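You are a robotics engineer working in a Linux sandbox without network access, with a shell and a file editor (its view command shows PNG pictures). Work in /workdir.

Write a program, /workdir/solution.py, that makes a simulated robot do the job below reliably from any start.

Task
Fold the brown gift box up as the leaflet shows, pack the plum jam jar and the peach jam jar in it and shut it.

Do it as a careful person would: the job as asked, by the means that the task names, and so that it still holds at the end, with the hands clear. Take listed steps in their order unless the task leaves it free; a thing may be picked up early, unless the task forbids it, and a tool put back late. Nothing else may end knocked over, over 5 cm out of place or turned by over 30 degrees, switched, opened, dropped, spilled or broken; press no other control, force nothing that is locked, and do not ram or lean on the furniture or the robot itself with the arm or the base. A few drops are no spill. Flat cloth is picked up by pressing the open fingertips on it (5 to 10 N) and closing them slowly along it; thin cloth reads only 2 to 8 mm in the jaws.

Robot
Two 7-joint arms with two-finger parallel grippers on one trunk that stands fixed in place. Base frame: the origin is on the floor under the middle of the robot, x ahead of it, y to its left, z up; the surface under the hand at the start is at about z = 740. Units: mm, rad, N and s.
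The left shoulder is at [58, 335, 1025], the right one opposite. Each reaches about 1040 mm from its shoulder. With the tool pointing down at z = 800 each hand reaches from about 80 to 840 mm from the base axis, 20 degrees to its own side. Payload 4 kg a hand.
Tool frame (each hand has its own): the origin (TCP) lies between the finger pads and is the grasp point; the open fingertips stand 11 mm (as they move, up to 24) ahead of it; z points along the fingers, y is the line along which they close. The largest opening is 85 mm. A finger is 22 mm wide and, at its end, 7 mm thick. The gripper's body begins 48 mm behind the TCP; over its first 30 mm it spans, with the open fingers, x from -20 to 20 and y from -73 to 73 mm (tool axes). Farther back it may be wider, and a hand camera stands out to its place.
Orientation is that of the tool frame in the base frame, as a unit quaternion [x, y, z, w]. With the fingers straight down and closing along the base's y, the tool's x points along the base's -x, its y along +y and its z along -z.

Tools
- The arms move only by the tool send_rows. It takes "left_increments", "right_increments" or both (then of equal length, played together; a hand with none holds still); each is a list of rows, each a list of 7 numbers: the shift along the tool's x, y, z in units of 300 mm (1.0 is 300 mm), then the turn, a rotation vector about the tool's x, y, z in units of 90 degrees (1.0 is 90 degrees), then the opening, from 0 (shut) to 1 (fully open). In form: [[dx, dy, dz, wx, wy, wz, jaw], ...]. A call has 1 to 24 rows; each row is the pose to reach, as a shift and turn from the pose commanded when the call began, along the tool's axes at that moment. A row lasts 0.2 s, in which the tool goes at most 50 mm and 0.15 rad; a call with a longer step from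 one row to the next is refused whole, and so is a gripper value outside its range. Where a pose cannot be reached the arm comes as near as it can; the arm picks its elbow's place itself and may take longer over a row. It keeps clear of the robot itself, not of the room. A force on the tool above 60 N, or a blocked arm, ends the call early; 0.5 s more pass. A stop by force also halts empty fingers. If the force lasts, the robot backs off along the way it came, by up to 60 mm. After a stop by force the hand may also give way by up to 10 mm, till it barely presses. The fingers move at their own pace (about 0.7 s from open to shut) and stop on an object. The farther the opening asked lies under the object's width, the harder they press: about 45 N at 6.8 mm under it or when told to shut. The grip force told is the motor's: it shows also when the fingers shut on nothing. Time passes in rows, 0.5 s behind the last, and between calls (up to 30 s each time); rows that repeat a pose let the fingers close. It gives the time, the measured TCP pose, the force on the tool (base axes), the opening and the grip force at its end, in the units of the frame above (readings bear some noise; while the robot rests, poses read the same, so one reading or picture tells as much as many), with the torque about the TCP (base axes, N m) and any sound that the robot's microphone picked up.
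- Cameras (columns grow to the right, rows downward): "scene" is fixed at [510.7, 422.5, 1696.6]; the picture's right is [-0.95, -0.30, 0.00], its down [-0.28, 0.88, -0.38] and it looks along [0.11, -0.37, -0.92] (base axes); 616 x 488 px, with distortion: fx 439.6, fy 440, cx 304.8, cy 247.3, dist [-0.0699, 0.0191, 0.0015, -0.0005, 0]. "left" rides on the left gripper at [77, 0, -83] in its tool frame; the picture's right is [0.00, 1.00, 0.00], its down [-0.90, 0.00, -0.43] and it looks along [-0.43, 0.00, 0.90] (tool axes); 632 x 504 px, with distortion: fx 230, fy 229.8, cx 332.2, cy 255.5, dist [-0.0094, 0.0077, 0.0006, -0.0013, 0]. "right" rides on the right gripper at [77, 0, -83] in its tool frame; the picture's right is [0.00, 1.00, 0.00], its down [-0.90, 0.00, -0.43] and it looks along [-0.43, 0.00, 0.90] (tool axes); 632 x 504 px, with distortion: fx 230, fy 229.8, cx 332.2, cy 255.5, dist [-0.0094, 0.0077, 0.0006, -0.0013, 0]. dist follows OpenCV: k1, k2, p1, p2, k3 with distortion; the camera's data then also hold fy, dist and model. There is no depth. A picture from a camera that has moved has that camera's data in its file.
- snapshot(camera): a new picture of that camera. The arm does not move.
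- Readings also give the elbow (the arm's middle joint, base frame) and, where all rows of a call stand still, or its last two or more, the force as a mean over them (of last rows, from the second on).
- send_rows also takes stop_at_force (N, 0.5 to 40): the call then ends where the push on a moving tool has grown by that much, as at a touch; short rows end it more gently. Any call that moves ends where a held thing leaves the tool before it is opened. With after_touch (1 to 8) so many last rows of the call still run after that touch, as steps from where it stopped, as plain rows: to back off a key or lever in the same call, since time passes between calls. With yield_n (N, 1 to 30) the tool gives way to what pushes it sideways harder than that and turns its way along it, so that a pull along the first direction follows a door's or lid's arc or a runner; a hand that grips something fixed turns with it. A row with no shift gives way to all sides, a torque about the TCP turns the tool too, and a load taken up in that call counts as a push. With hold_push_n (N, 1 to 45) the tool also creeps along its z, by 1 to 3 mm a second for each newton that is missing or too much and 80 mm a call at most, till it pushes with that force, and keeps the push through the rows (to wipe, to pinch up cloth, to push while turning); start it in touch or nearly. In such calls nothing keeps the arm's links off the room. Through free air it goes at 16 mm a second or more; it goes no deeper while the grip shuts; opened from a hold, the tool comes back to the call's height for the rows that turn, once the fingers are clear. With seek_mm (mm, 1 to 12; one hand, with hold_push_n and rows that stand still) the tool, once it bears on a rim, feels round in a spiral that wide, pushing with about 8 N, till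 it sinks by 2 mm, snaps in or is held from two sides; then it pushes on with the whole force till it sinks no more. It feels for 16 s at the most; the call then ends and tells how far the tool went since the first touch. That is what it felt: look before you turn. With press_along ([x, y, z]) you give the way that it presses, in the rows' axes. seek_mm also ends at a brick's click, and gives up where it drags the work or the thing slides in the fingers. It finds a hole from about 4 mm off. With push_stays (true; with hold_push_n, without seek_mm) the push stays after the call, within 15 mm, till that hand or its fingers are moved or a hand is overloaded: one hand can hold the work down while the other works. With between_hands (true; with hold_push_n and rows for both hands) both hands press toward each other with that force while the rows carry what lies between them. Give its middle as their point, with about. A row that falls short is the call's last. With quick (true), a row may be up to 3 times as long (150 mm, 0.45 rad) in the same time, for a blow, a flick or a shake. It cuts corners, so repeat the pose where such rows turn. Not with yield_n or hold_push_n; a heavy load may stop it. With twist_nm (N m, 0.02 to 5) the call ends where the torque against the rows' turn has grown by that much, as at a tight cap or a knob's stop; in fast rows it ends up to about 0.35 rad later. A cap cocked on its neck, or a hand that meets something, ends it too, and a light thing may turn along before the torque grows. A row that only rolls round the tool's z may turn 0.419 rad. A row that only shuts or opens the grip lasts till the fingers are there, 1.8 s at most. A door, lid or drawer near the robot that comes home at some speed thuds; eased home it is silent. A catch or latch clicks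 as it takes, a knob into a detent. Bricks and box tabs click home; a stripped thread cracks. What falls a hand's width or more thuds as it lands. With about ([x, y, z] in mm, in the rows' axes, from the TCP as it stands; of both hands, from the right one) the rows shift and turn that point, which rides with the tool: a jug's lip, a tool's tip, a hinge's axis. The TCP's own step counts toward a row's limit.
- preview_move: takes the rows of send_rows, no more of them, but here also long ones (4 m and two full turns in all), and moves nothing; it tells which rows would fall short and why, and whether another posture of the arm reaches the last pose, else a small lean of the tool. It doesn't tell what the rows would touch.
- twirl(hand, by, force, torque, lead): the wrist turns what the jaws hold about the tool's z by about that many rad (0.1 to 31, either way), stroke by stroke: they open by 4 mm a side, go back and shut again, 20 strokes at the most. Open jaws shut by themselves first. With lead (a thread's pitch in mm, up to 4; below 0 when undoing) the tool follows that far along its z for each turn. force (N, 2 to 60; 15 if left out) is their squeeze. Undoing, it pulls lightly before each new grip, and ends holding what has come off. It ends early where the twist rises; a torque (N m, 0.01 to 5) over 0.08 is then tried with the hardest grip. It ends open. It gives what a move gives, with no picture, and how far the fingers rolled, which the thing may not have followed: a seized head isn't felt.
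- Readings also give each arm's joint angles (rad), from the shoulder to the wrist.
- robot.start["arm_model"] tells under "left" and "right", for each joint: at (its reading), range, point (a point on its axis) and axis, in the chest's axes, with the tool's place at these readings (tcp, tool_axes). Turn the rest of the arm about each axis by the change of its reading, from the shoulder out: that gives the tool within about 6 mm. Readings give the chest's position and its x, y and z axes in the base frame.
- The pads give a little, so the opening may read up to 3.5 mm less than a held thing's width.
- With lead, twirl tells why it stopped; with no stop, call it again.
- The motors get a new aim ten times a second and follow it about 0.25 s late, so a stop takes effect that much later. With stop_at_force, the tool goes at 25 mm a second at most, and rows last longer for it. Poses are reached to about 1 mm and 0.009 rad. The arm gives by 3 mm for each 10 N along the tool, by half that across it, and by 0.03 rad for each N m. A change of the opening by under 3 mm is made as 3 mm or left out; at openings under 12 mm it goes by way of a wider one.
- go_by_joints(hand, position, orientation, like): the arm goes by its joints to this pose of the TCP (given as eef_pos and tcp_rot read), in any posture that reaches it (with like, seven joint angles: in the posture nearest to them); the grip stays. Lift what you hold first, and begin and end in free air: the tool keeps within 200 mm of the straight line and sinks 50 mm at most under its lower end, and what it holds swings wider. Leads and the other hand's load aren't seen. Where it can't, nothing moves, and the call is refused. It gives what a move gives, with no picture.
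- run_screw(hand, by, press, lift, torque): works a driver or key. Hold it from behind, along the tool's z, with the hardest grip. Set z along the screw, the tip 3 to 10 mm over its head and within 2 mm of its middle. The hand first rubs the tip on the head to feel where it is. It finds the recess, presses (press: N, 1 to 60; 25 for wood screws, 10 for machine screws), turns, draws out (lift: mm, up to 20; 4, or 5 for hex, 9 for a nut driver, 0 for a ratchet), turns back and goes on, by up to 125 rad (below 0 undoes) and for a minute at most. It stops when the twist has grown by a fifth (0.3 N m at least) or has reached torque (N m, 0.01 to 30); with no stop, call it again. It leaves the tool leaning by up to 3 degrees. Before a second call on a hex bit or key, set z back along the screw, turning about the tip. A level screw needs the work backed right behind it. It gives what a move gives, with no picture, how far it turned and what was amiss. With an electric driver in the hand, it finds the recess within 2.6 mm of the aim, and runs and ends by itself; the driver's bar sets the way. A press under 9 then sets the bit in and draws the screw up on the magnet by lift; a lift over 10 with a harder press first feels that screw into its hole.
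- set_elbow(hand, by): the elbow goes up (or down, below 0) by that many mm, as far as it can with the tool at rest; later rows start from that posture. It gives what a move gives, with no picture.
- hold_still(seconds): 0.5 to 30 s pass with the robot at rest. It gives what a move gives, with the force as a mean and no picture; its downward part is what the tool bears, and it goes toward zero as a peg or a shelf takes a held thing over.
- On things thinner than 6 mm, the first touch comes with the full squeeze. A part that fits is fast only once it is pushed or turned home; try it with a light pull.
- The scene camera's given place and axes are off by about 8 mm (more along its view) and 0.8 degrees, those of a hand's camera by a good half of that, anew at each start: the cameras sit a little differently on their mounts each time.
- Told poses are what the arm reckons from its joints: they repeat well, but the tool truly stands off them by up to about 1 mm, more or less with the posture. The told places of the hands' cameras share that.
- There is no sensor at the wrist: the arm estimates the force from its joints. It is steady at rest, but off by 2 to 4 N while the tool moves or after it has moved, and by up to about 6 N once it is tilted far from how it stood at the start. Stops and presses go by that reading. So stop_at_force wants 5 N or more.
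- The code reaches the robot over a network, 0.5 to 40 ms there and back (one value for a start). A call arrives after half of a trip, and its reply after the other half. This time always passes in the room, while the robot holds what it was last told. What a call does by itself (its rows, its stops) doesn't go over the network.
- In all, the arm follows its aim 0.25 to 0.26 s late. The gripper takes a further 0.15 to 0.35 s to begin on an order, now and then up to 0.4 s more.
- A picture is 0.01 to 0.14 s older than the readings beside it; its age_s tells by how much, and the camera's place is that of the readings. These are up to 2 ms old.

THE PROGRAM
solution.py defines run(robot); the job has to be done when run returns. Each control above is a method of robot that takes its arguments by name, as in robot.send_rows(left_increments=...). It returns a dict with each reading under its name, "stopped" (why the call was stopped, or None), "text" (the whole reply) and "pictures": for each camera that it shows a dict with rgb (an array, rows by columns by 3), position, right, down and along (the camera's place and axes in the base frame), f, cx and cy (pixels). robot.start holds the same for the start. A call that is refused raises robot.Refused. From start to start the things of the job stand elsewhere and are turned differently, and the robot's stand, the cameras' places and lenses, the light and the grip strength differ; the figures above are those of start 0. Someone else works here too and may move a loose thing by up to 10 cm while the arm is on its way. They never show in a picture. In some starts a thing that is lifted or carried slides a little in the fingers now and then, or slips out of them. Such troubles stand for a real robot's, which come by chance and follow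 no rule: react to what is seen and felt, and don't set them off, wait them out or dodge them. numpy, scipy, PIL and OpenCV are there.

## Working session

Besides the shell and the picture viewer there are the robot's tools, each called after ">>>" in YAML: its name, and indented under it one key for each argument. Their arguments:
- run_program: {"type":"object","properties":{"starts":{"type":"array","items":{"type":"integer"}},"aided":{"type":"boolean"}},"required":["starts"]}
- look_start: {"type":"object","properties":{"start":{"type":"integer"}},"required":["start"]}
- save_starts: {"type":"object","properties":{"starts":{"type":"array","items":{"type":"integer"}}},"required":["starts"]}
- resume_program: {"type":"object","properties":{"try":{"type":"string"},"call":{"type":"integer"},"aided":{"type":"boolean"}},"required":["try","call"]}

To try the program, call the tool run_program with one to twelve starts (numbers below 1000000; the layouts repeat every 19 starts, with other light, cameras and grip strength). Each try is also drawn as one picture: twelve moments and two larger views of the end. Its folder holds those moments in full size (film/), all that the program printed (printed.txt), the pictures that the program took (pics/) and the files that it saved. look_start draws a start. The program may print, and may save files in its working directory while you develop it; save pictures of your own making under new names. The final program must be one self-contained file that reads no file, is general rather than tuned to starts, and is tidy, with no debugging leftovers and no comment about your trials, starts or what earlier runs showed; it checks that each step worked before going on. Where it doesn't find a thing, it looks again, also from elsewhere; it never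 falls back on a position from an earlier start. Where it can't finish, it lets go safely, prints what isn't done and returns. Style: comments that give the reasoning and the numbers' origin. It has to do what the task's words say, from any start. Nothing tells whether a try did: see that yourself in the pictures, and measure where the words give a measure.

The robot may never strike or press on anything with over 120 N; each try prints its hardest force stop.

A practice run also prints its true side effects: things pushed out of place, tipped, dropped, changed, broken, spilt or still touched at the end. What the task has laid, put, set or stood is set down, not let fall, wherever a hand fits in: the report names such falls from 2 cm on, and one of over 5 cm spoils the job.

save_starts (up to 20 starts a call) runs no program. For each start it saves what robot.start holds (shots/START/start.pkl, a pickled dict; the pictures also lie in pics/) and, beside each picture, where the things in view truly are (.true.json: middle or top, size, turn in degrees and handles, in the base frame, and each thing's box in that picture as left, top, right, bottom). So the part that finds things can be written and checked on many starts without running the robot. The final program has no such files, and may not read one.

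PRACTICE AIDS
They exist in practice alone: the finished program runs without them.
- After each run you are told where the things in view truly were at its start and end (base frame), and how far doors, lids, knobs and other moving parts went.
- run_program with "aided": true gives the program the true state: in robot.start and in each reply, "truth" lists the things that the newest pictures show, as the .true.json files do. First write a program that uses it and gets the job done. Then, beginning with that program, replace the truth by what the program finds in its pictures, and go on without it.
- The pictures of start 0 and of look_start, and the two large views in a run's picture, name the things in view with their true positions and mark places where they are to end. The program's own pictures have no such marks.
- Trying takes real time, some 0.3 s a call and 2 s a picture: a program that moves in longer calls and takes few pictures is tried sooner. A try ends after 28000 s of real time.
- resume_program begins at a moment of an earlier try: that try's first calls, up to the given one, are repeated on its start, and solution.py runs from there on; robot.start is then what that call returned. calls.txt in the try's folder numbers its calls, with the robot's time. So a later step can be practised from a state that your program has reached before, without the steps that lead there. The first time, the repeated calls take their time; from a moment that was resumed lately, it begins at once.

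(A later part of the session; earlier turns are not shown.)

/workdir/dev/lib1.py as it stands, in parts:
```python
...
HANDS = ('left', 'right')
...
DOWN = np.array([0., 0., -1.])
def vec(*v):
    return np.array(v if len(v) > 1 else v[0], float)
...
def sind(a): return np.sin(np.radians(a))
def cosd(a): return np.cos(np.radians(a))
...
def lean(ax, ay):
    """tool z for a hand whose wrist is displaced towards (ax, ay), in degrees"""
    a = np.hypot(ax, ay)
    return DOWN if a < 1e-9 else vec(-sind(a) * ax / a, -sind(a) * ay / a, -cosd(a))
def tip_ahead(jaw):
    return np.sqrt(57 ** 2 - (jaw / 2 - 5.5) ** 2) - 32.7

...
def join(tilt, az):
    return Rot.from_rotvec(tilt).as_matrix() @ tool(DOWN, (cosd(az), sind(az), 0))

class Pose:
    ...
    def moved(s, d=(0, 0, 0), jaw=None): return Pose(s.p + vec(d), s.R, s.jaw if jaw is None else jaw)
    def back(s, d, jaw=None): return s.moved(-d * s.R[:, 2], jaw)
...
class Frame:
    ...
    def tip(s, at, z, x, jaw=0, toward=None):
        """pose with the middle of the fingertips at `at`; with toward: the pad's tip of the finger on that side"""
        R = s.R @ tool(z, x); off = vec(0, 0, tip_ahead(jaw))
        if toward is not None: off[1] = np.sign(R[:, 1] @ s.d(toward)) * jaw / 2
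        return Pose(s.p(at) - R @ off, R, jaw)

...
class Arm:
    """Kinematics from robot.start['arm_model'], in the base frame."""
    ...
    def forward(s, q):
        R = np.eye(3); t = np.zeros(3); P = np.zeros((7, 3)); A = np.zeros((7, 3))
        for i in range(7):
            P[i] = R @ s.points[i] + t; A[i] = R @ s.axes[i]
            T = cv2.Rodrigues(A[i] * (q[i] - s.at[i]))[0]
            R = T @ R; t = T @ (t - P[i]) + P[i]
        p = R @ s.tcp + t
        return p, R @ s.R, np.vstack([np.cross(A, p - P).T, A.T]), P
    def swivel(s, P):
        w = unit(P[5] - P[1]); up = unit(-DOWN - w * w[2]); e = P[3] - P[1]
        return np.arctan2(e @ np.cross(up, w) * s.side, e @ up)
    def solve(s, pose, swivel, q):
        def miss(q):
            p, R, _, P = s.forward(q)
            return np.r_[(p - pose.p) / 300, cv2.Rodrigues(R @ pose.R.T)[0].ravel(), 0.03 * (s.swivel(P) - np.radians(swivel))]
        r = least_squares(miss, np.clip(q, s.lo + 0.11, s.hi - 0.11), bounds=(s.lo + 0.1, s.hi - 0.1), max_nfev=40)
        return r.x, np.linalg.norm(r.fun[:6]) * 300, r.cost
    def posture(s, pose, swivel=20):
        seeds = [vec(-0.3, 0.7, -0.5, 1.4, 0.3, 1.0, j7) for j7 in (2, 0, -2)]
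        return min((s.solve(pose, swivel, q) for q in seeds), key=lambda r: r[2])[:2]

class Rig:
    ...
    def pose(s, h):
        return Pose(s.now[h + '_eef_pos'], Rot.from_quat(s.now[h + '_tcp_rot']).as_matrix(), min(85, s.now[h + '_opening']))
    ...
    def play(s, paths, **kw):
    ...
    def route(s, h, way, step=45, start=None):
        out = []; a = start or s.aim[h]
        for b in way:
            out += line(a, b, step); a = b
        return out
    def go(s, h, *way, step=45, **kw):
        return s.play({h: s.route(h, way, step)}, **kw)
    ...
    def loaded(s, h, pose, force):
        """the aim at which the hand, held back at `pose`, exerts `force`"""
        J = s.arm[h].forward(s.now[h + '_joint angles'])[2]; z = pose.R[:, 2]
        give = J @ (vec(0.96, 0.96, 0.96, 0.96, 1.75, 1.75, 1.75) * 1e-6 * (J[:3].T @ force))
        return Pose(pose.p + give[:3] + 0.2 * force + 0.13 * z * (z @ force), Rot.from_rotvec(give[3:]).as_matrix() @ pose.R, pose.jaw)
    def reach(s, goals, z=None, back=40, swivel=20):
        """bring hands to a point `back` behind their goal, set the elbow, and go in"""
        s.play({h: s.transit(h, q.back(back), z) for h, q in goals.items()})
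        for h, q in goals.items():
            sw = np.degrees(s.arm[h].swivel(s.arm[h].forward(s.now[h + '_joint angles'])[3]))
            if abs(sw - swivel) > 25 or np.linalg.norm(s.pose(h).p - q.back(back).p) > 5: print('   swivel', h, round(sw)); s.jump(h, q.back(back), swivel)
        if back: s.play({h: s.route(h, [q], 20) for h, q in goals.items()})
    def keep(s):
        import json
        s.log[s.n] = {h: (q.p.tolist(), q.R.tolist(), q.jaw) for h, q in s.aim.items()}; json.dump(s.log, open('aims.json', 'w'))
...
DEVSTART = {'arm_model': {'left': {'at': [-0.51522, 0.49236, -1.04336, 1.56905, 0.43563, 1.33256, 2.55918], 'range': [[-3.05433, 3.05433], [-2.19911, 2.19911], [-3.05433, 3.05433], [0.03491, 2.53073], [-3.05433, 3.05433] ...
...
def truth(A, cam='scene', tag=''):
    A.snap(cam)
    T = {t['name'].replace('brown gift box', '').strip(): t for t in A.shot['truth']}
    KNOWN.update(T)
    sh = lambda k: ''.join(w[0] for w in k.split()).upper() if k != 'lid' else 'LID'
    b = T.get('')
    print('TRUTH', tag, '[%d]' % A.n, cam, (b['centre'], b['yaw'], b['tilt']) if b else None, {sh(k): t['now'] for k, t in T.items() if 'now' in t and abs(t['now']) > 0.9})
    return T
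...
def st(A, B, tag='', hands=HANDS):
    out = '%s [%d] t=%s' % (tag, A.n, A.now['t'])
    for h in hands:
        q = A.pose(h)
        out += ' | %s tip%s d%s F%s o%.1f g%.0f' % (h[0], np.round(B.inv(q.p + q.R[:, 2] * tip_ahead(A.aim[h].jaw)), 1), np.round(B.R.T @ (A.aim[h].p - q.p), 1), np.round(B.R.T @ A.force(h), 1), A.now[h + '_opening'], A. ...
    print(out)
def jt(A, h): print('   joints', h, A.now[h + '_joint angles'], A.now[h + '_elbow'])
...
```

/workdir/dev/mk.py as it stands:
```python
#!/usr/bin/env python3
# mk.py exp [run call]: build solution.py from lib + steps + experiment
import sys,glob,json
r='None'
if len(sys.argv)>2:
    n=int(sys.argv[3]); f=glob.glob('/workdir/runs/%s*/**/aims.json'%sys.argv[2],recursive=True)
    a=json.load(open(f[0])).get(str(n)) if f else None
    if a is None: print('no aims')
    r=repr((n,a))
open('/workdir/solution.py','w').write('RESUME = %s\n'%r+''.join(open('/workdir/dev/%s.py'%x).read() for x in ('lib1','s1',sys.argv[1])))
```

View /workdir/view/a.png

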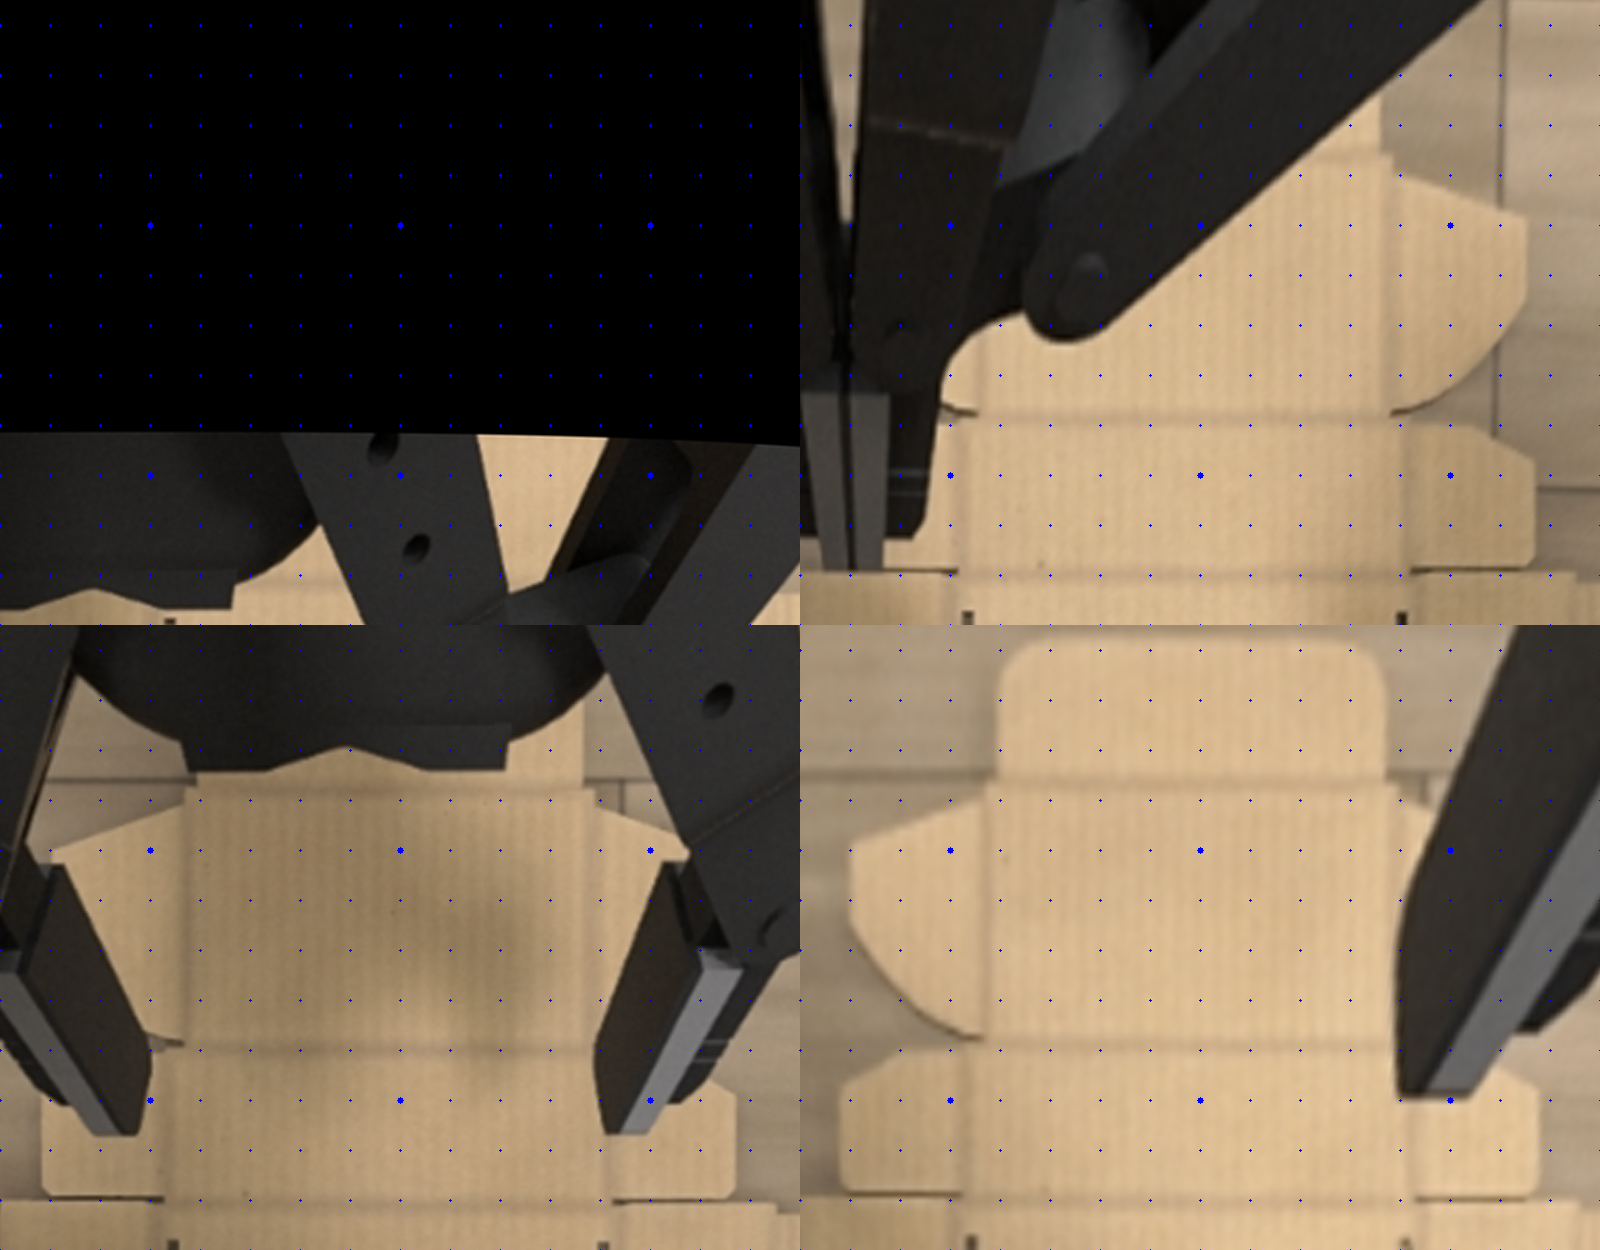

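```bash
cd /workdir; cat > dev/box.py <<'E'

# ---- the box
UP = -DOWN
def mirrored(half): return half + [(-x, y) for x, y in half[::-1]]
def arc(cx, cy, r, a0, a1, n): return [(cx + r * cosd(a), cy + r * sind(a)) for a in np.linspace(a0, a1, n)]
EAR = [(90, 56.5), (134, 56.5), (138, 60), (138, 98.5), (115, 112), (90, 113.5)]
WING = [(82.3, 119), (96.5, 123), (112.5, 134), (124.5, 148), (135.3, 165), (135.3, 197), (82.3, 215)]
# name: (parent, a point of the crease, the way the flat panel leads away from it, outline)
PANELS = {
    'base': (None, (0, 0), (0, 1), mirrored([(93, -54), (93, 54)])),
    'front': ('base', (0, -54), (0, -1), mirrored([(90, -54), (90, -115.5)])),
    'back': ('base', (0, 54), (0, 1), mirrored([(90, 54), (90, 117)])),
    'lid': ('back', (0, 117), (0, 1), mirrored([(82.3, 117), (82.3, 221.5)])),
    'tuck': ('lid', (0, 221.5), (0, 1), mirrored([(77, 221.5)] + arc(57, 257, 20, 0, 90, 4)))}
for _s in (-1, 1):
    for _name, _parent, _at, _outline in (
            ('front ear', 'front', (90, -54), [(x, -y) for x, y in EAR]), ('back ear', 'back', (90, 54), EAR),
            ('wing', 'lid', (82.3, 117), WING),
            ('outer', 'base', (93, 0), [(93, -55), (156.3, -55), (156.3, 55), (93, 55)]),
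            ('top', ('outer', _s), (156.3, 0), [(156.3, -51), (163, -51), (163, 51), (156.3, 51)]),
            ('inner', ('top', _s), (163, 0), [(163, -51), (222, -48), (222, 48), (163, 51)])):
        PANELS[_name, _s] = (_parent, (_s * _at[0], _at[1]), (_s, 0), [(_s * x, y) for x, y in _outline])

def placement(name, angles):
    """rotation and shift that take a panel from the flat blank to its folded place"""
    parent, at, out, _ = PANELS[name]
    if parent is None: return np.eye(3), np.zeros(3)
    R, t = placement(parent, angles); h = vec(*at, 1.5)
    T = cv2.Rodrigues(vec(out[1], -out[0], 0) * np.radians(angles.get(name, 0)))[0]
    return R @ T, t + R @ (h - T @ h)
def crease(name, angles):
    """a point of the crease, the way the panel leads away from it, and its inner face's normal"""
    R, t = placement(name, angles); _, at, out, _ = PANELS[name]
    return R @ vec(*at, 1.5) + t, R @ vec(*out, 0), R[:, 2]
def outline(name, angles, z=1.5):
    R, t = placement(name, angles)
    return np.array([(x, y, z) for x, y in PANELS[name][3]]) @ R.T + t
E
cat > dev/chk.py <<'E'
# offline clearance / reach checks
RESUME=None
for _f in ('lib1','box'): exec(open('/workdir/dev/%s.py'%_f).read())
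from scipy.spatial import cKDTree
def _grid(x,y,z,d=4):
    g=[np.linspace(a,b,max(2,int(abs(b-a)/d)+1)) for a,b in (x,y,z)]
    P=np.stack(np.meshgrid(*g,indexing='ij'),-1); m=np.zeros(P.shape[:3],bool)
    m[[0,-1]]=1; m[:,[0,-1]]=1; m[:,:,[0,-1]]=1; return P[m]
def gripper(jaw):
    t=tip_ahead(jaw); j=jaw/2; out={}
    for sg,n in ((1,'f+'),(-1,'f-')):
        P=np.vstack([_grid((-11,11),(j,j+6.5),(t-37,t),3),_grid((-7,7),(j+6.5,j+12),(t-38,t-8),3)]); out[n]=P*[1,sg,1]
    L=[]
    def bar(a,b,w):
        for f in np.linspace(0,1,14):
            for x in np.linspace(-w,w,7): L.append((x,*(np.array(a)*(1-f)+np.array(b)*f)))
    k=(62+11*jaw/85,-64+4*jaw/85)
    bar((j+12,t-38),(j+25,t-47),14); bar((j+25,t-47),k,14); bar(k,(38,-92),14); bar((j+2,t-42),(12,-80),20); bar((j+14,t-42),(24,-80),20)
    L=np.array(L); out['link']=np.vstack([L,L*[1,-1,1]])
    a=np.linspace(0,2*np.pi,40)[:-1]; C=lambda r,zs: np.array([(r*np.cos(u),r*np.sin(u),z) for z in zs for u in a])
    out['body']=np.vstack([_grid((-20,20),(-30,30),(-78,-48)),C(38,np.arange(-135,-75,6)),C(46,np.arange(-330,-135,10))])
    out['cam']=np.vstack([_grid((38,92),(-30,30),(-131,-84),6),_grid((-55,-30),(-25,25),(-131,-86),6),_grid((46,75),(-45,45),(-190,-140),8)])
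    return out
def cloud(q): return {k:P@q.R.T+q.p for k,P in gripper(max(q.jaw,0)).items()}
def pdist(P,name,ang):
    R,t=placement(name,ang); Q=(P-t)@R; poly=np.array(PANELS[name][3],float)
    a=poly; e=np.roll(poly,-1,0)-poly; d=Q[:,None,:2]-a
    u=np.clip((d*e).sum(-1)/(e*e).sum(-1),0,1); dist=np.linalg.norm(d-u[...,None]*e,axis=-1).min(1)
    cr=e[:,0]*d[...,1]-e[:,1]*d[...,0]; ins=(cr>=0).all(1)|(cr<=0).all(1)
    dz=np.abs(Q[:,2]-1.5)-1.5
    return np.where(ins,dz,np.hypot(dist,np.maximum(dz,0)))
ARM={h:Arm(DEVSTART,h) for h in HANDS}
def check(B,h,seq,other=None,lim=8,ik=True,sw=20,skip=()):
    """seq: list of (tag,pose,angles)"""
    q=None
    tree=cKDTree(np.vstack(list(cloud(other).values()))) if other else None
    for tag,p,ang in seq:
        C=cloud(p); s=[]
        for k,P in C.items():
            Q=(P-B.c)@B.R
            if Q[:,2].min()<lim and k[0]!='f': s.append('%s/table %.0f'%(k,Q[:,2].min()))
            for n in PANELS:
                if n in skip: continue
                d=pdist(Q,n,ang).min()
                if d<(lim if k[0]!='f' else 3): s.append('%s/%s %.1f'%(k,n if isinstance(n,str) else n[0]+'LR'[n[1]>0],d))
        if tree is not None: s.append('other %.0f'%min(tree.query(P)[0].min() for P in C.values()))
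        if ik:
            if q is None: q,miss=ARM[h].posture(p,sw)
            else: q,miss,_=ARM[h].solve(p,sw,q)
            P=ARM[h].forward(q)[3]
            s.insert(0,'%s q%s sw%.0f w%s'%('MISS %.0f'%miss if miss>1 else '',np.round(q,1),np.degrees(ARM[h].swivel(P)),np.round(P[5]).astype(int)))
        print(tag,'|',' | '.join(s))
E
cat > dev/t1.py <<'E'
exec(open('/workdir/dev/chk.py').read())
B=Frame(490,210,-90)
def grip(B,name,ang,d,along,beta,jaw,up):
    H,o,n=crease(name,ang); 
    R,_=placement(name,ang); U=R@vec(up)
    q=B.tip(H+d*o+along*U,-(cosd(beta)*o+sind(beta)*U),-sind(beta)*o+cosd(beta)*U,max(jaw,3)); q.jaw=jaw
    return q
E=('back ear',-1)
hold=B.tip((30,0,7),lean(20,0),(-1,0,0))
check(B,'right',[('hold',hold,{'front':80})])
seq=[]
for th,e in ((0,80),(15,70),(30,55),(45,40),(60,25),(75,12),(90,0),(105,0),(120,-5),(135,-10)):
    a={'front':80,'back':th,E:e}; seq.append(((th,e),grip(B,E,a,14,30,25,3,(0,1,0)),a))
check(B,'left',seq,other=hold,skip=(E,))
E
python3 dev/t1.py
```

```text
hold |  q[ 0.5  1.  -0.4  1.3  0.1  0.6  0.8] sw20 w[ 490   66 1060] | f+/base 0.2 | f-/base 0.2
(0, 80) |  q[-0.2  1.2 -0.4  0.9  0.1  1.5 -0. ] sw20 w[ 715  355 1053] | other 86
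(15, 70) |  q[-0.3  1.  -0.4  1.3  0.   1.1  0.2] sw20 w[ 632  408 1073] | other 67
(30, 55) |  q[-0.5  0.9 -0.4  1.6 -0.3  0.9  0.7] sw20 w[ 562  482 1051] | other 78
(45, 40) |  q[-0.7  1.  -0.4  1.6 -0.6  0.9  1.4] sw20 w[ 521  542 1006] | other 98
(60, 25) |  q[-0.7  1.1 -0.4  1.6 -0.7  1.   1.9] sw20 w[514 587 956] | other 122
(75, 12) |  q[-0.7  1.2 -0.3  1.5 -0.7  1.2  2.2] sw20 w[525 610 924] | other 127
(90, 0) |  q[-0.7  1.2 -0.3  1.4 -0.6  1.3  2.5] sw20 w[544 616 912] | other 128
(105, 0) |  q[-0.8  1.2 -0.3  1.5 -0.7  1.2  2.8] sw20 w[500 616 907] | other 126
(120, -5) |  q[-1.   1.3 -0.6  1.6 -0.5  1.   3. ] sw37 w[482 615 903] | other 123
(135, -10) |  q[-1.1  1.4 -0.9  1.6 -0.1  0.8  3. ] sw55 w[462 612 901] | link/innerL 5.8 | other 122
```

```bash
cd /workdir; cat >> dev/chk.py <<'E'
def grip(B,name,ang,d,along,beta,jaw,up):
    H,o,n=crease(name,ang); 
    R,_=placement(name,ang); U=R@vec(up)
    q=B.tip(H+d*o+along*U,-(cosd(beta)*o+sind(beta)*U),-sind(beta)*o+cosd(beta)*U,max(jaw,3)); q.jaw=jaw
    return q
E
cat > dev/t1.py <<'E'
exec(open('/workdir/dev/chk.py').read())
E=('back ear',-1)
for x0,y0,yaw in ((440,170,-90),(495,240,-90),(495,240,-100),(495,240,-80)):
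  B=Frame(x0,y0,yaw); print(x0,y0,yaw)
  for sw in (40,65):
    seq=[]
    for th,e,b in ((0,57,30),(135,-10,30),(135,-30,30)):
        a={'front':80,'back':th,E:e}; check(B,'left',[((th,e,b),grip(B,E,a,16,28,b,3,(0,1,0)),a)],skip=(E,),sw=sw)
E
python3 dev/t1.py
```

```text
440 170 -90
(0, 57, 30) |  q[-0.4  1.3 -0.7  1.   0.2  1.5  0.1] sw40 w[689 426 997]
(135, -10, 30) |  q[-1.1  1.2 -0.7  1.9 -0.6  0.6 -2.9] sw40 w[393 560 917]
(135, -30, 30) |  q[-1.   1.1 -0.8  1.8 -0.1  0.7  3. ] sw42 w[464 524 987]
(0, 57, 30) |  q[-0.5  1.4 -1.1  1.   0.5  1.6 -0.2] sw65 w[689 426 997]
(135, -10, 30) |  q[-1.3  1.5 -1.1  1.9  0.2  0.5  2.7] sw65 w[394 560 917]
(135, -30, 30) |  q[-1.1  1.4 -1.2  1.8  0.5  0.7  2.4] sw65 w[464 524 987]
495 240 -90
(0, 57, 30) |  q[-0.4  1.4 -0.7  0.6  0.2  1.8  0.2] sw40 w[744 496 997]
(135, -10, 30) |  q[-1.1  1.3 -0.7  1.6  2.7 -0.9  0.1] sw40 w[449 630 917]
(135, -30, 30) |  q[-1.   1.2 -0.8  1.5 -0.1  0.9  3. ] sw42 w[519 594 987]
(0, 57, 30) |  q[-0.4  1.5 -1.1  0.6  0.6  1.9  0.1] sw65 w[744 496 997]
(135, -10, 30) |  q[-1.2  1.5 -1.1  1.6  0.2  0.8  2.7] sw65 w[449 630 917]
(135, -30, 30) |  q[-1.1  1.4 -1.1  1.5  0.4  1.   2.6] sw65 w[519 594 987]
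495 240 -100
(0, 57, 30) | MISS 13 q[-0.2  1.4 -0.4  0.4  0.1  1.9  0.4] sw28 w[ 768  448 1002]
(135, -10, 30) |  q[-0.9  1.3 -0.7  1.4  2.8 -1.1 -0. ] sw40 w[517 632 917]
(135, -30, 30) |  q[-0.8  1.3 -0.8  1.3  0.   1.2  3. ] sw45 w[580 585 987]
(0, 57, 30) | MISS 13 q[-0.3  1.5 -0.6  0.4  0.2  1.9  0.3] sw34 w[ 768  448 1002]
(135, -10, 30) |  q[-1.1  1.5 -1.1  1.4  0.2  1.1  2.8] sw65 w[517 633 917]
(135, -30, 30) |  q[-0.9  1.4 -1.1  1.3  0.4  1.2  2.7] sw65 w[580 585 987]
495 240 -80
(0, 57, 30) |  q[-0.5  1.3 -0.7  0.8  0.2  1.6  0.1] sw40 w[696 536 997]
(135, -10, 30) |  q[-1.2  1.3 -0.7  1.9  2.5 -0.7  0.2] sw40 w[382 616 917]
(135, -30, 30) |  q[-1.1  1.1 -0.8  1.7 -0.1  0.7  3. ] sw41 w[457 593 987]
(0, 57, 30) |  q[-0.6  1.5 -1.1  0.8  0.5  1.7 -0.1] sw65 w[696 536 997]
(135, -10, 30) |  q[-1.4  1.5 -1.1  1.8  0.2  0.6  2.7] sw65 w[381 616 917]
(135, -30, 30) |  q[-1.2  1.4 -1.2  1.7  0.5  0.8  2.4] sw65 w[457 593 987]
```

```bash
cd /workdir; sed -i "s/('lib1','s1',sys.argv\[1\])/('lib1','box','s2',sys.argv[1])/" dev/mk.py
cat > dev/s2.py <<'E'

def steps(a,b,d): return np.linspace(a,b,int(abs(b-a)/d)+2)[1:]
def wait(A,t): A.now=A.robot.hold_still(seconds=t); A.n+=1; A.keep()
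def grip(B,name,ang,d,along,beta,jaw,up):
    H,o,n=crease(name,ang); U=placement(name,ang)[0]@vec(up)
    q=B.tip(H+d*o+along*U,-(cosd(beta)*o+sind(beta)*U),-sind(beta)*o+cosd(beta)*U,max(jaw,3)); q.jaw=jaw
    return q
def base_hold(B,X,Y,ax,ay,cam): return B.tip((X,Y,3+11*sind(np.hypot(ax,ay))),lean(ax,ay),cam)
def press_rows(A,B,h,H,N=35):
    side=-H.R[:,2]*[1,1,0]*0.33
    return [A.loaded(h,H,(DOWN-side)*f) for f in (0.6*N,N)]
class Flap:
    """a flat panel that is raised by its edge with the outer finger of an open hand"""
    def __init__(s,A,B,h,name,L,along,cam,push):
        s.A,s.B,s.h,s.L,s.cam,s.push=A,B,h,L,cam,push
        H,s.o,_=crease(name,{}); s.H=H+vec(along)
    def W(s,pt,t=6): return s.B.tip(pt,lean(*(s.o[:2]*t)),s.cam,30,toward=s.o)
    def dirs(s,t): return s.o*cosd(t)+UP*sind(t),-s.o*sind(t)+UP*cosd(t)
    def beside(s,z): return s.W(s.H+s.o*(s.L+5)+UP*(z-1.5))
    def touched(s):
        s.z0=min(1.5,s.A.pose(s.h).p[2]-s.beside(0).p[2]); print('   table at %.1f'%s.z0)
    def edge(s,t,Fr):
        U,T=s.dirs(t)
        return s.A.loaded(s.h,s.W(s.H+(s.L-1)*U+UP*(s.z0-0.7-1.5)),s.B.d(-Fr*U+(min(t/25,1)*Fr/2 if t else -2)*T))
    def face(s,t,F=4):
        U,T=s.dirs(t)
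        return s.A.loaded(s.h,s.W(s.H+s.push*U-1.5*T,np.interp(t,[70,110],[6,12])),s.B.d(F*T))
    def lift(s,Fr): return s.A.route(s.h,[s.edge(t,Fr) for t in (0,0,2,5,10,15,20,25,32,40,48,55)],6)
def front_wall(A,B):
    H=base_hold(B,0,40,0,25,(0,1,0)); F=Flap(A,B,'right','front',61.5,(25,0,0),(-1,0,0),46)
    A.reach({'left':H.back(3),'right':F.beside(3)})
    A.play({'left':press_rows(A,B,'left',H),'right':[F.beside(-1),F.beside(-3)]}); F.touched(); st(A,B,'hold')
    A.play({'right':F.lift(10)}); st(A,B,'arc')
    A.go('right',*[F.face(t) for t in steps(60,139,10)],step=12); wait(A,6); st(A,B,'over')
    out=F.face(75,0).moved(B.d(0,-10,0))
    A.go('right',*[F.face(t) for t in steps(139,80,15)],out,out.moved((0,0,70)),step=20)
    A.go('left',H.back(3),H.back(90))
def back_wall(A,B):
    E=('back ear',-1)
    H=base_hold(B,30,0,20,0,(-1,0,0)); F=Flap(A,B,'left',E,48,(0,25,0),(0,1,0),34)
    A.reach({'right':H.back(3),'left':F.beside(3)},z=880,back=80,swivel=35)
    A.play({'right':press_rows(A,B,'right',H),'left':[F.beside(-1),F.beside(-3)]}); F.touched(); st(A,B,'hold')
    A.play({'left':F.lift(8)}); st(A,B,'arc')
    A.go('left',*[F.face(t,2) for t in steps(60,118,10)],step=12); st(A,B,'over')
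    out=F.face(50,0).moved(B.d(-6,0,0))
    A.go('left',*[F.face(t,2) for t in steps(118,70,15)],F.face(65,0).moved((0,0,40)),step=20)
    T=truth(A,'left'); e=T['left back ear']['now']
    if e<35: return False
    G=lambda th,e,jaw=0: grip(B,E,{'back':th,E:e},17,28,27,jaw,(0,1,0))
    A.go('left',G(0,e,22).back(55)); jt(A,'left'); A.go('left',G(0,e,22),step=20); A.go('left',G(0,e),G(0,e)); st(A,B,'pinch')
    A.go('right',H.back(3),H.back(90),H.back(90).moved(B.d(200,-60,60)))
    ear=lambda th: np.interp(th,[0,90,140],[e,0,-25])
    A.go('left',*[G(th,ear(th)) for th in steps(0,90,6)]); st(A,B,'90'); jt(A,'left'); truth(A,'right')
    A.go('left',*[G(th,ear(th)) for th in steps(90,140,6)]); st(A,B,'140'); jt(A,'left'); truth(A,'right')
    wait(A,6)
    A.go('left',*[G(th,ear(th)*(th>90)) for th in steps(140,82,6)]); st(A,B,'82'); jt(A,'left')
    A.go('left',G(82,0,22),G(82,0,22)); A.go('left',G(82,0,22).back(70)); truth(A,'right')
    return True
E
cat > dev/e11.py <<'E'
def run(robot):
    A=Rig(robot); A.n=6; A.aim['left'].jaw=0; A.aim['right'].jaw=0
    B=Frame(505.1,225,-88.8)
    front_wall(A,B); truth(A,'right')
    back_wall(A,B)
    truth(A,'scene')
E
python3 dev/mk.py e11
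```

```text
(no output)
```

>>> resume_program:
  try: "015_start3"
  call: 6
  aided: true

```text
start 3: the program ran to its end; ended at 73 s after 32 calls; force stops 0; side effects: none; picture: runs/024_start3/film.png
truly, at the start (base frame, mm): brown gift box middle [572.0, 196.0, 741.0], turned -90.0 degrees; plum jam jar middle [549.0, -171.0, 763.0], turned -87.0 degrees; brown gift box inside top [576.0, 196.0, 743.0], turned -90.0 degrees; peach jam jar middle [636.0, -196.0, 763.0], turned -86.0 degrees; brown gift box left front ear middle [488.0, 310.0, 741.0], turned to -0.0 degrees (shut 90.0, open 0.0); brown gift box front wall middle [487.0, 197.0, 741.0], turned to 0.0 degrees (shut 90.0, open 0.0); brown gift box left outer wall middle [573.0, 321.0, 741.0], turned to -0.0 degrees (shut 90.0, open 0.0); brown gift box left wall top middle [573.0, 356.0, 741.0], turned to 0.0 degrees (shut 90.0, open 0.0); brown gift box left inner wall middle [573.0, 390.0, 741.0], turned to 0.0 degrees (shut 90.0, open 0.0); brown gift box right inner wall middle [571.0, 2.0, 741.0], turned to 0.0 degrees (shut 90.0, open 0.0); brown gift box right front ear middle [487.0, 83.0, 741.0], turned to -0.0 degrees (shut 90.0, open 0.0); brown gift box left back ear middle [657.0, 310.0, 741.0], turned to 0.0 degrees (shut 90.0, open 0.0); brown gift box back wall middle [658.0, 196.0, 741.0], turned to -0.0 degrees (shut 90.0, open 0.0); brown gift box right wall top middle [571.0, 36.0, 741.0], turned to 0.0 degrees (shut 90.0, open 0.0); brown gift box right outer wall middle [571.0, 71.0, 741.0], turned to -0.0 degrees (shut 90.0, open 0.0); brown gift box right back ear middle [656.0, 82.0, 741.0], turned to 0.0 degrees (shut 90.0, open 0.0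)
truly, at the end (base frame, mm): brown gift box middle [505.0, 224.0, 741.0], turned -88.0 degrees; plum jam jar middle [549.0, -171.0, 763.0], turned -87.0 degrees; brown gift box inside top [509.0, 224.0, 743.0], turned -88.0 degrees; peach jam jar middle [636.0, -196.0, 763.0], turned -86.0 degrees; brown gift box left back ear middle [562.0, 339.0, 771.0], turned to -0.1 degrees (shut 90.0, open 0.0); brown gift box left inner wall middle [500.0, 418.0, 742.0], turned to 0.0 degrees (shut 90.0, open 0.0); brown gift box left lid wing middle [579.0, 331.0, 855.0], turned to 0.0 degrees (shut 90.0, open 0.0); brown gift box left wall top middle [501.0, 384.0, 742.0], turned to 0.5 degrees (shut 90.0, open 0.0); brown gift box left outer wall middle [502.0, 349.0, 742.0], turned to 0.1 degrees (shut 90.0, open 0.0); brown gift box left front ear middle [442.0, 336.0, 771.0], turned to -1.2 degrees (shut 90.0, open 0.0); brown gift box back wall middle [565.0, 226.0, 773.0], turned to 79.0 degrees (shut 90.0, open 0.0); brown gift box lid middle [582.0, 226.0, 855.0], turned to -0.0 degrees (shut 90.0, open 0.0); brown gift box right inner wall middle [511.0, 30.0, 742.0], turned to 0.0 degrees (shut 90.0, open 0.0); brown gift box right front ear middle [448.0, 109.0, 771.0], turned to -1.2 degrees (shut 90.0, open 0.0); brown gift box right wall top middle [510.0, 64.0, 742.0], turned to 0.6 degrees (shut 90.0, open 0.0); brown gift box right lid wing middle [584.0, 121.0, 855.0], turned to 0.0 degrees (shut 90.0, open 0.0)
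truly, parts that move: brown gift box left front ear turns from 90 (shut) to 0 (open) degrees: -0 at the start, -2.5 to -0 on the way, -1.2 at the end; brown gift box front wall turns from 90 (shut) to 0 (open) degrees: 0 at the start, 0 to 135.8 on the way, 78.5 at the end; brown gift box left outer wall turns from 90 (shut) to 0 (open) degrees: -0 at the start, -0 to 0.8 on the way, 0.1 at the end; brown gift box left wall top turns from 90 (shut) to 0 (open) degrees: 0 at the start, 0 to 0.5 on the way, 0.5 at the end; brown gift box left inner wall turns from 90 (shut) to 0 (open) degrees: 0 at the start, 0 to 0 on the way, 0 at the end; brown gift box right inner wall turns from 90 (shut) to 0 (open) degrees: 0 at the start, 0 to 0 on the way, 0 at the end; brown gift box right front ear turns from 90 (shut) to 0 (open) degrees: -0 at the start, -2.5 to -0 on the way, -1.2 at the end; brown gift box left back ear turns from 90 (shut) to 0 (open) degrees: 0 at the start, -24.8 to 119.9 on the way, -0.1 at the end
[-1.5  2.2 37. ] o0.0 g23 | r tip[  25.6 -105.7   -0.6] d[-0.5  0.2 -0.9] F[ 0.1 -0.7  0.8] o30.0 g0
arc [12] t=23.2 | l tip[ 0.1 39.7  6.6] d[ -1.7  -8.1 -20.7] F[-1.3  3.  36.7] o0.0 g23 | r tip[ 25.2 -74.6  50. ] d[ 2.6  8.4 -4.4] F[  1.3 -10.3   6.8] o31.5 g6
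over [14] t=32.1 | l tip[ 0.1 39.7  6.6] d[ -1.7  -8.1 -20.7] F[-1.4  2.7 37. ] o0.0 g23 | r tip[25.9 -5.  36.4] d[ 0.1  1.4 -2.6] F[-0.4 -2.1  4.7] o30.4 g1
TRUTH  [17] right ([505.0, 225.0, 742.0], -89.0, 0) {'FW': 79.2, 'RFE': -1.2, 'LFE': -1.2}
   table at 0.6
hold [20] t=39.9 | l tip[-128.3   79.4    2.1] d[ 0.1 -0.4 -3.6] F[-0.2 -1.   8.3] o30.0 g0 | r tip[31.3 -0.1  4.9] d[  3.6  -7.8 -27. ] F[ 5.   0.2 33.8] o0.0 g24
arc [21] t=43.2 | l tip[-102.5   79.6   42.6] d[ 6.6 -1.6 -5.4] F[-8.5  0.3 11.4] o31.2 g4 | r tip[31.3 -0.1  4.9] d[  3.6  -7.8 -27. ] F[ 5.1  0.1 33.8] o0.0 g23
over [22] t=44.9 | l tip[-59.4  78.5  35.4] d[ 0.1  0.2 -0.7] F[-2.7 -0.7  3.9] o30.0 g0 | r tip[31.3 -0.1  4.9] d[  3.6  -7.8 -27. ] F[ 5.1  0.1 33.7] o0.0 g23
TRUTH  [24] left ([505.0, 225.0, 741.0], -89.0, 0) {'FW': 79.2, 'LBE': 60.3, 'RFE': -1.2, 'LFE': -1.2}
   joints left [-0.325, 1.379, -0.513, 0.415, 0.079, 1.936, 0.183] [448.9, 466.9, 1108.2]
pinch [27] t=51.4 | l tip[-99.   82.   16.2] d[0.4 0.1 0.1] F[-1.   0.3  3.6] o3.0 g28 | r tip[31.2 -0.1  4.9] d[  3.7  -7.8 -27. ] F[ 5.2 -0.  33.9] o0.0 g22
90 [29] t=58.0 | l tip[-107.4   54.2   29.6] d[ 0.3 -0.1 -0. ] F[-1.4  2.7  4.4] o3.0 g28 | r tip[259.8 -59.  151.5] d[ 1.  -1.  -0.2] F[-0.3  0.2  0.9] o0.0 g26
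   joints left [-1.045, 1.574, -1.182, 1.295, 0.265, 1.189, 1.812] [263.1, 699.0, 1029.0]
TRUTH  [30] right ([505.0, 225.0, 742.0], -89.0, 1) {'LFE': -1.2, 'BW': 89.1, 'FW': 78.8}
140 [31] t=60.4 | l tip[-105.4   37.    26.7] d[-0.   0.1 -1.6] F[-0.5  2.4  6.7] o3.0 g28 | r tip[259.8 -59.  151.4] d[ 1.  -1.  -0.1] F[-0.7  0.8  0.3] o0.0 g26
   joints left [-1.168, 1.602, -1.361, 1.562, 0.628, 1.005, 2.435] [215.9, 721.1, 1018.1]
TRUTH  [32] right ([505.0, 224.0, 743.0], -89.0, 1) {'LBE': -24.8, 'LFE': -1.2, 'BW': 138.3, 'FW': 78.6}
82 [34] t=69.5 | l tip[-107.3   57.6   29.1] d[0.2 0.4 0.2] F[-0.3  1.2  1.7] o3.0 g28 | r tip[259.8 -59.  151.4] d[ 1.  -1.  -0.1] F[-1.1  0.3 -0.4] o0.0 g26
   joints left [-0.984, 1.571, -1.157, 1.197, 0.241, 1.286, 1.707] [285.0, 685.1, 1031.1]
TRUTH  [37] right ([505.0, 224.0, 741.0], -88.0, 0) {'LFE': -1.2, 'BW': 79.0, 'RFE': -1.2}
TRUTH  [38] scene ([505.0, 224.0, 741.0], -88.0, 0) {'LFE': -1.2, 'BW': 79.0, 'RFE': -1.2}
```

View /workdir/runs/024_start3/film.png

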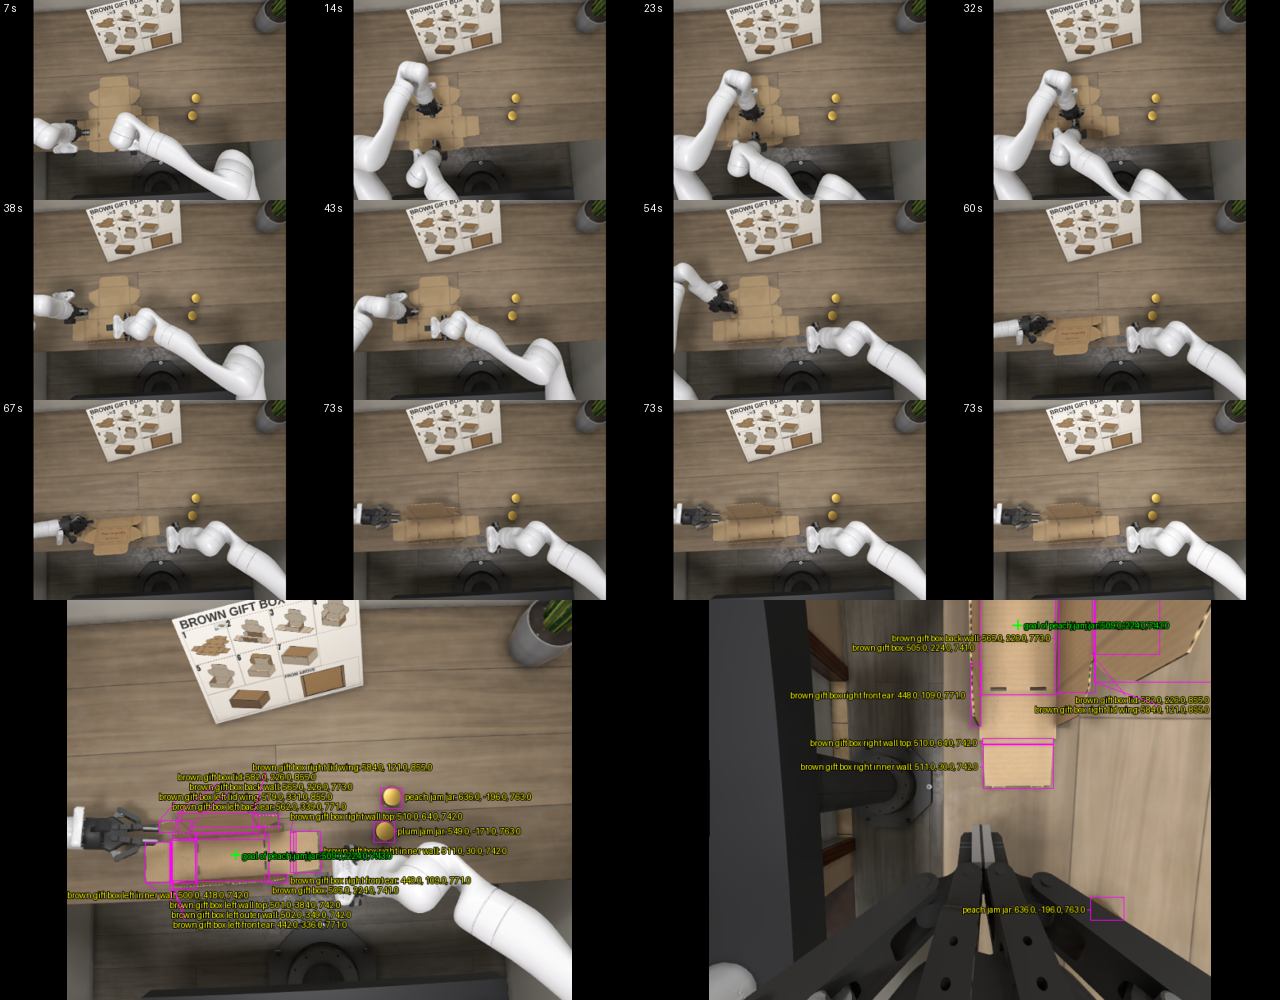

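```bash
cd /workdir; cat runs/024_start3/calls.txt | tail -34 | tr '\n' ';'; head -c 900 runs/024_start3/printed.txt
```

```text
5 7.5 s send_rows;6 7.5 s snapshot;7 11.9 s send_rows;8 14.3 s go_by_joints;9 17.0 s go_by_joints;10 18.2 s send_rows;11 19.1 s send_rows;12 23.2 s send_rows;13 25.6 s send_rows;14 32.1 s hold_still;15 34.5 s send_rows;16 35.6 s send_rows;17 35.6 s snapshot;18 37.6 s send_rows;19 38.9 s send_rows;20 39.9 s send_rows;21 43.2 s send_rows;22 44.9 s send_rows;23 46.8 s send_rows;24 46.8 s snapshot;25 48.5 s send_rows;26 49.8 s send_rows;27 51.4 s send_rows;28 54.3 s send_rows;29 58.0 s send_rows;30 58.0 s snapshot;31 60.4 s send_rows;32 60.4 s snapshot;33 67.0 s hold_still;34 69.5 s send_rows;35 70.9 s send_rows;36 72.5 s send_rows;37 72.6 s snapshot;38 72.6 s snapshot;   swivel left -13
   jump left like [ 0.01  1.11 -0.37  0.94  0.21  1.56 -0.33] 0.0 got [0.021, 1.103, -0.347, 0.941, 0.194, 1.559, -0.314] t 14.3 [ 0.4  0.1 -0.1]
   swivel right -14
   jump right like [ 0.86  0.97 -0.4   1.17  0.49  1.04  0.25] 0.0 got [0.866, 0.974, -0.403, 1.168, 0.497, 1.044, 0.246] t 17.0 [-0.2 -0.1 -0.5]
   table at -2.1
hold [11] t=19.1 | l tip[ 0.2 39.5  6.6] d[ -1.7  -8.  -20.7] F[-1.5  2.2 37. ] o0.0 g23 | r tip[  25.6 -105.7   -0.6] d[-0.5  0.2 -0.9] F[ 0.1 -0.7  0.8] o30.0 g0
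arc [12] t=23.2 | l tip[ 0.1 39.7  6.6] d[ -1.7  -8.1 -20.7] F[-1.3  3.  36.7] o0.0 g23 | r tip[ 25.2 -74.6  50. ] d[ 2.6  8.4 -4.4] F[  1.3 -10.3   6.8] o31.5 g6
over [14] t=32.1 | l tip[ 0.1 39.7  6.6] d[ -1.7  -8.1 -20.7] F[-1.4  2.7 37. ] o0.0 g23 | r tip[25.9 -5.  36.4] d[ 0.1  1.4 -2.6] F[-0.4 -2.1  4.7] o30.4 g1
TRUTH  [17] right ([505.0, 225.0, 742.0], -89.0, 0) {'FW': 79.2, 'R
```

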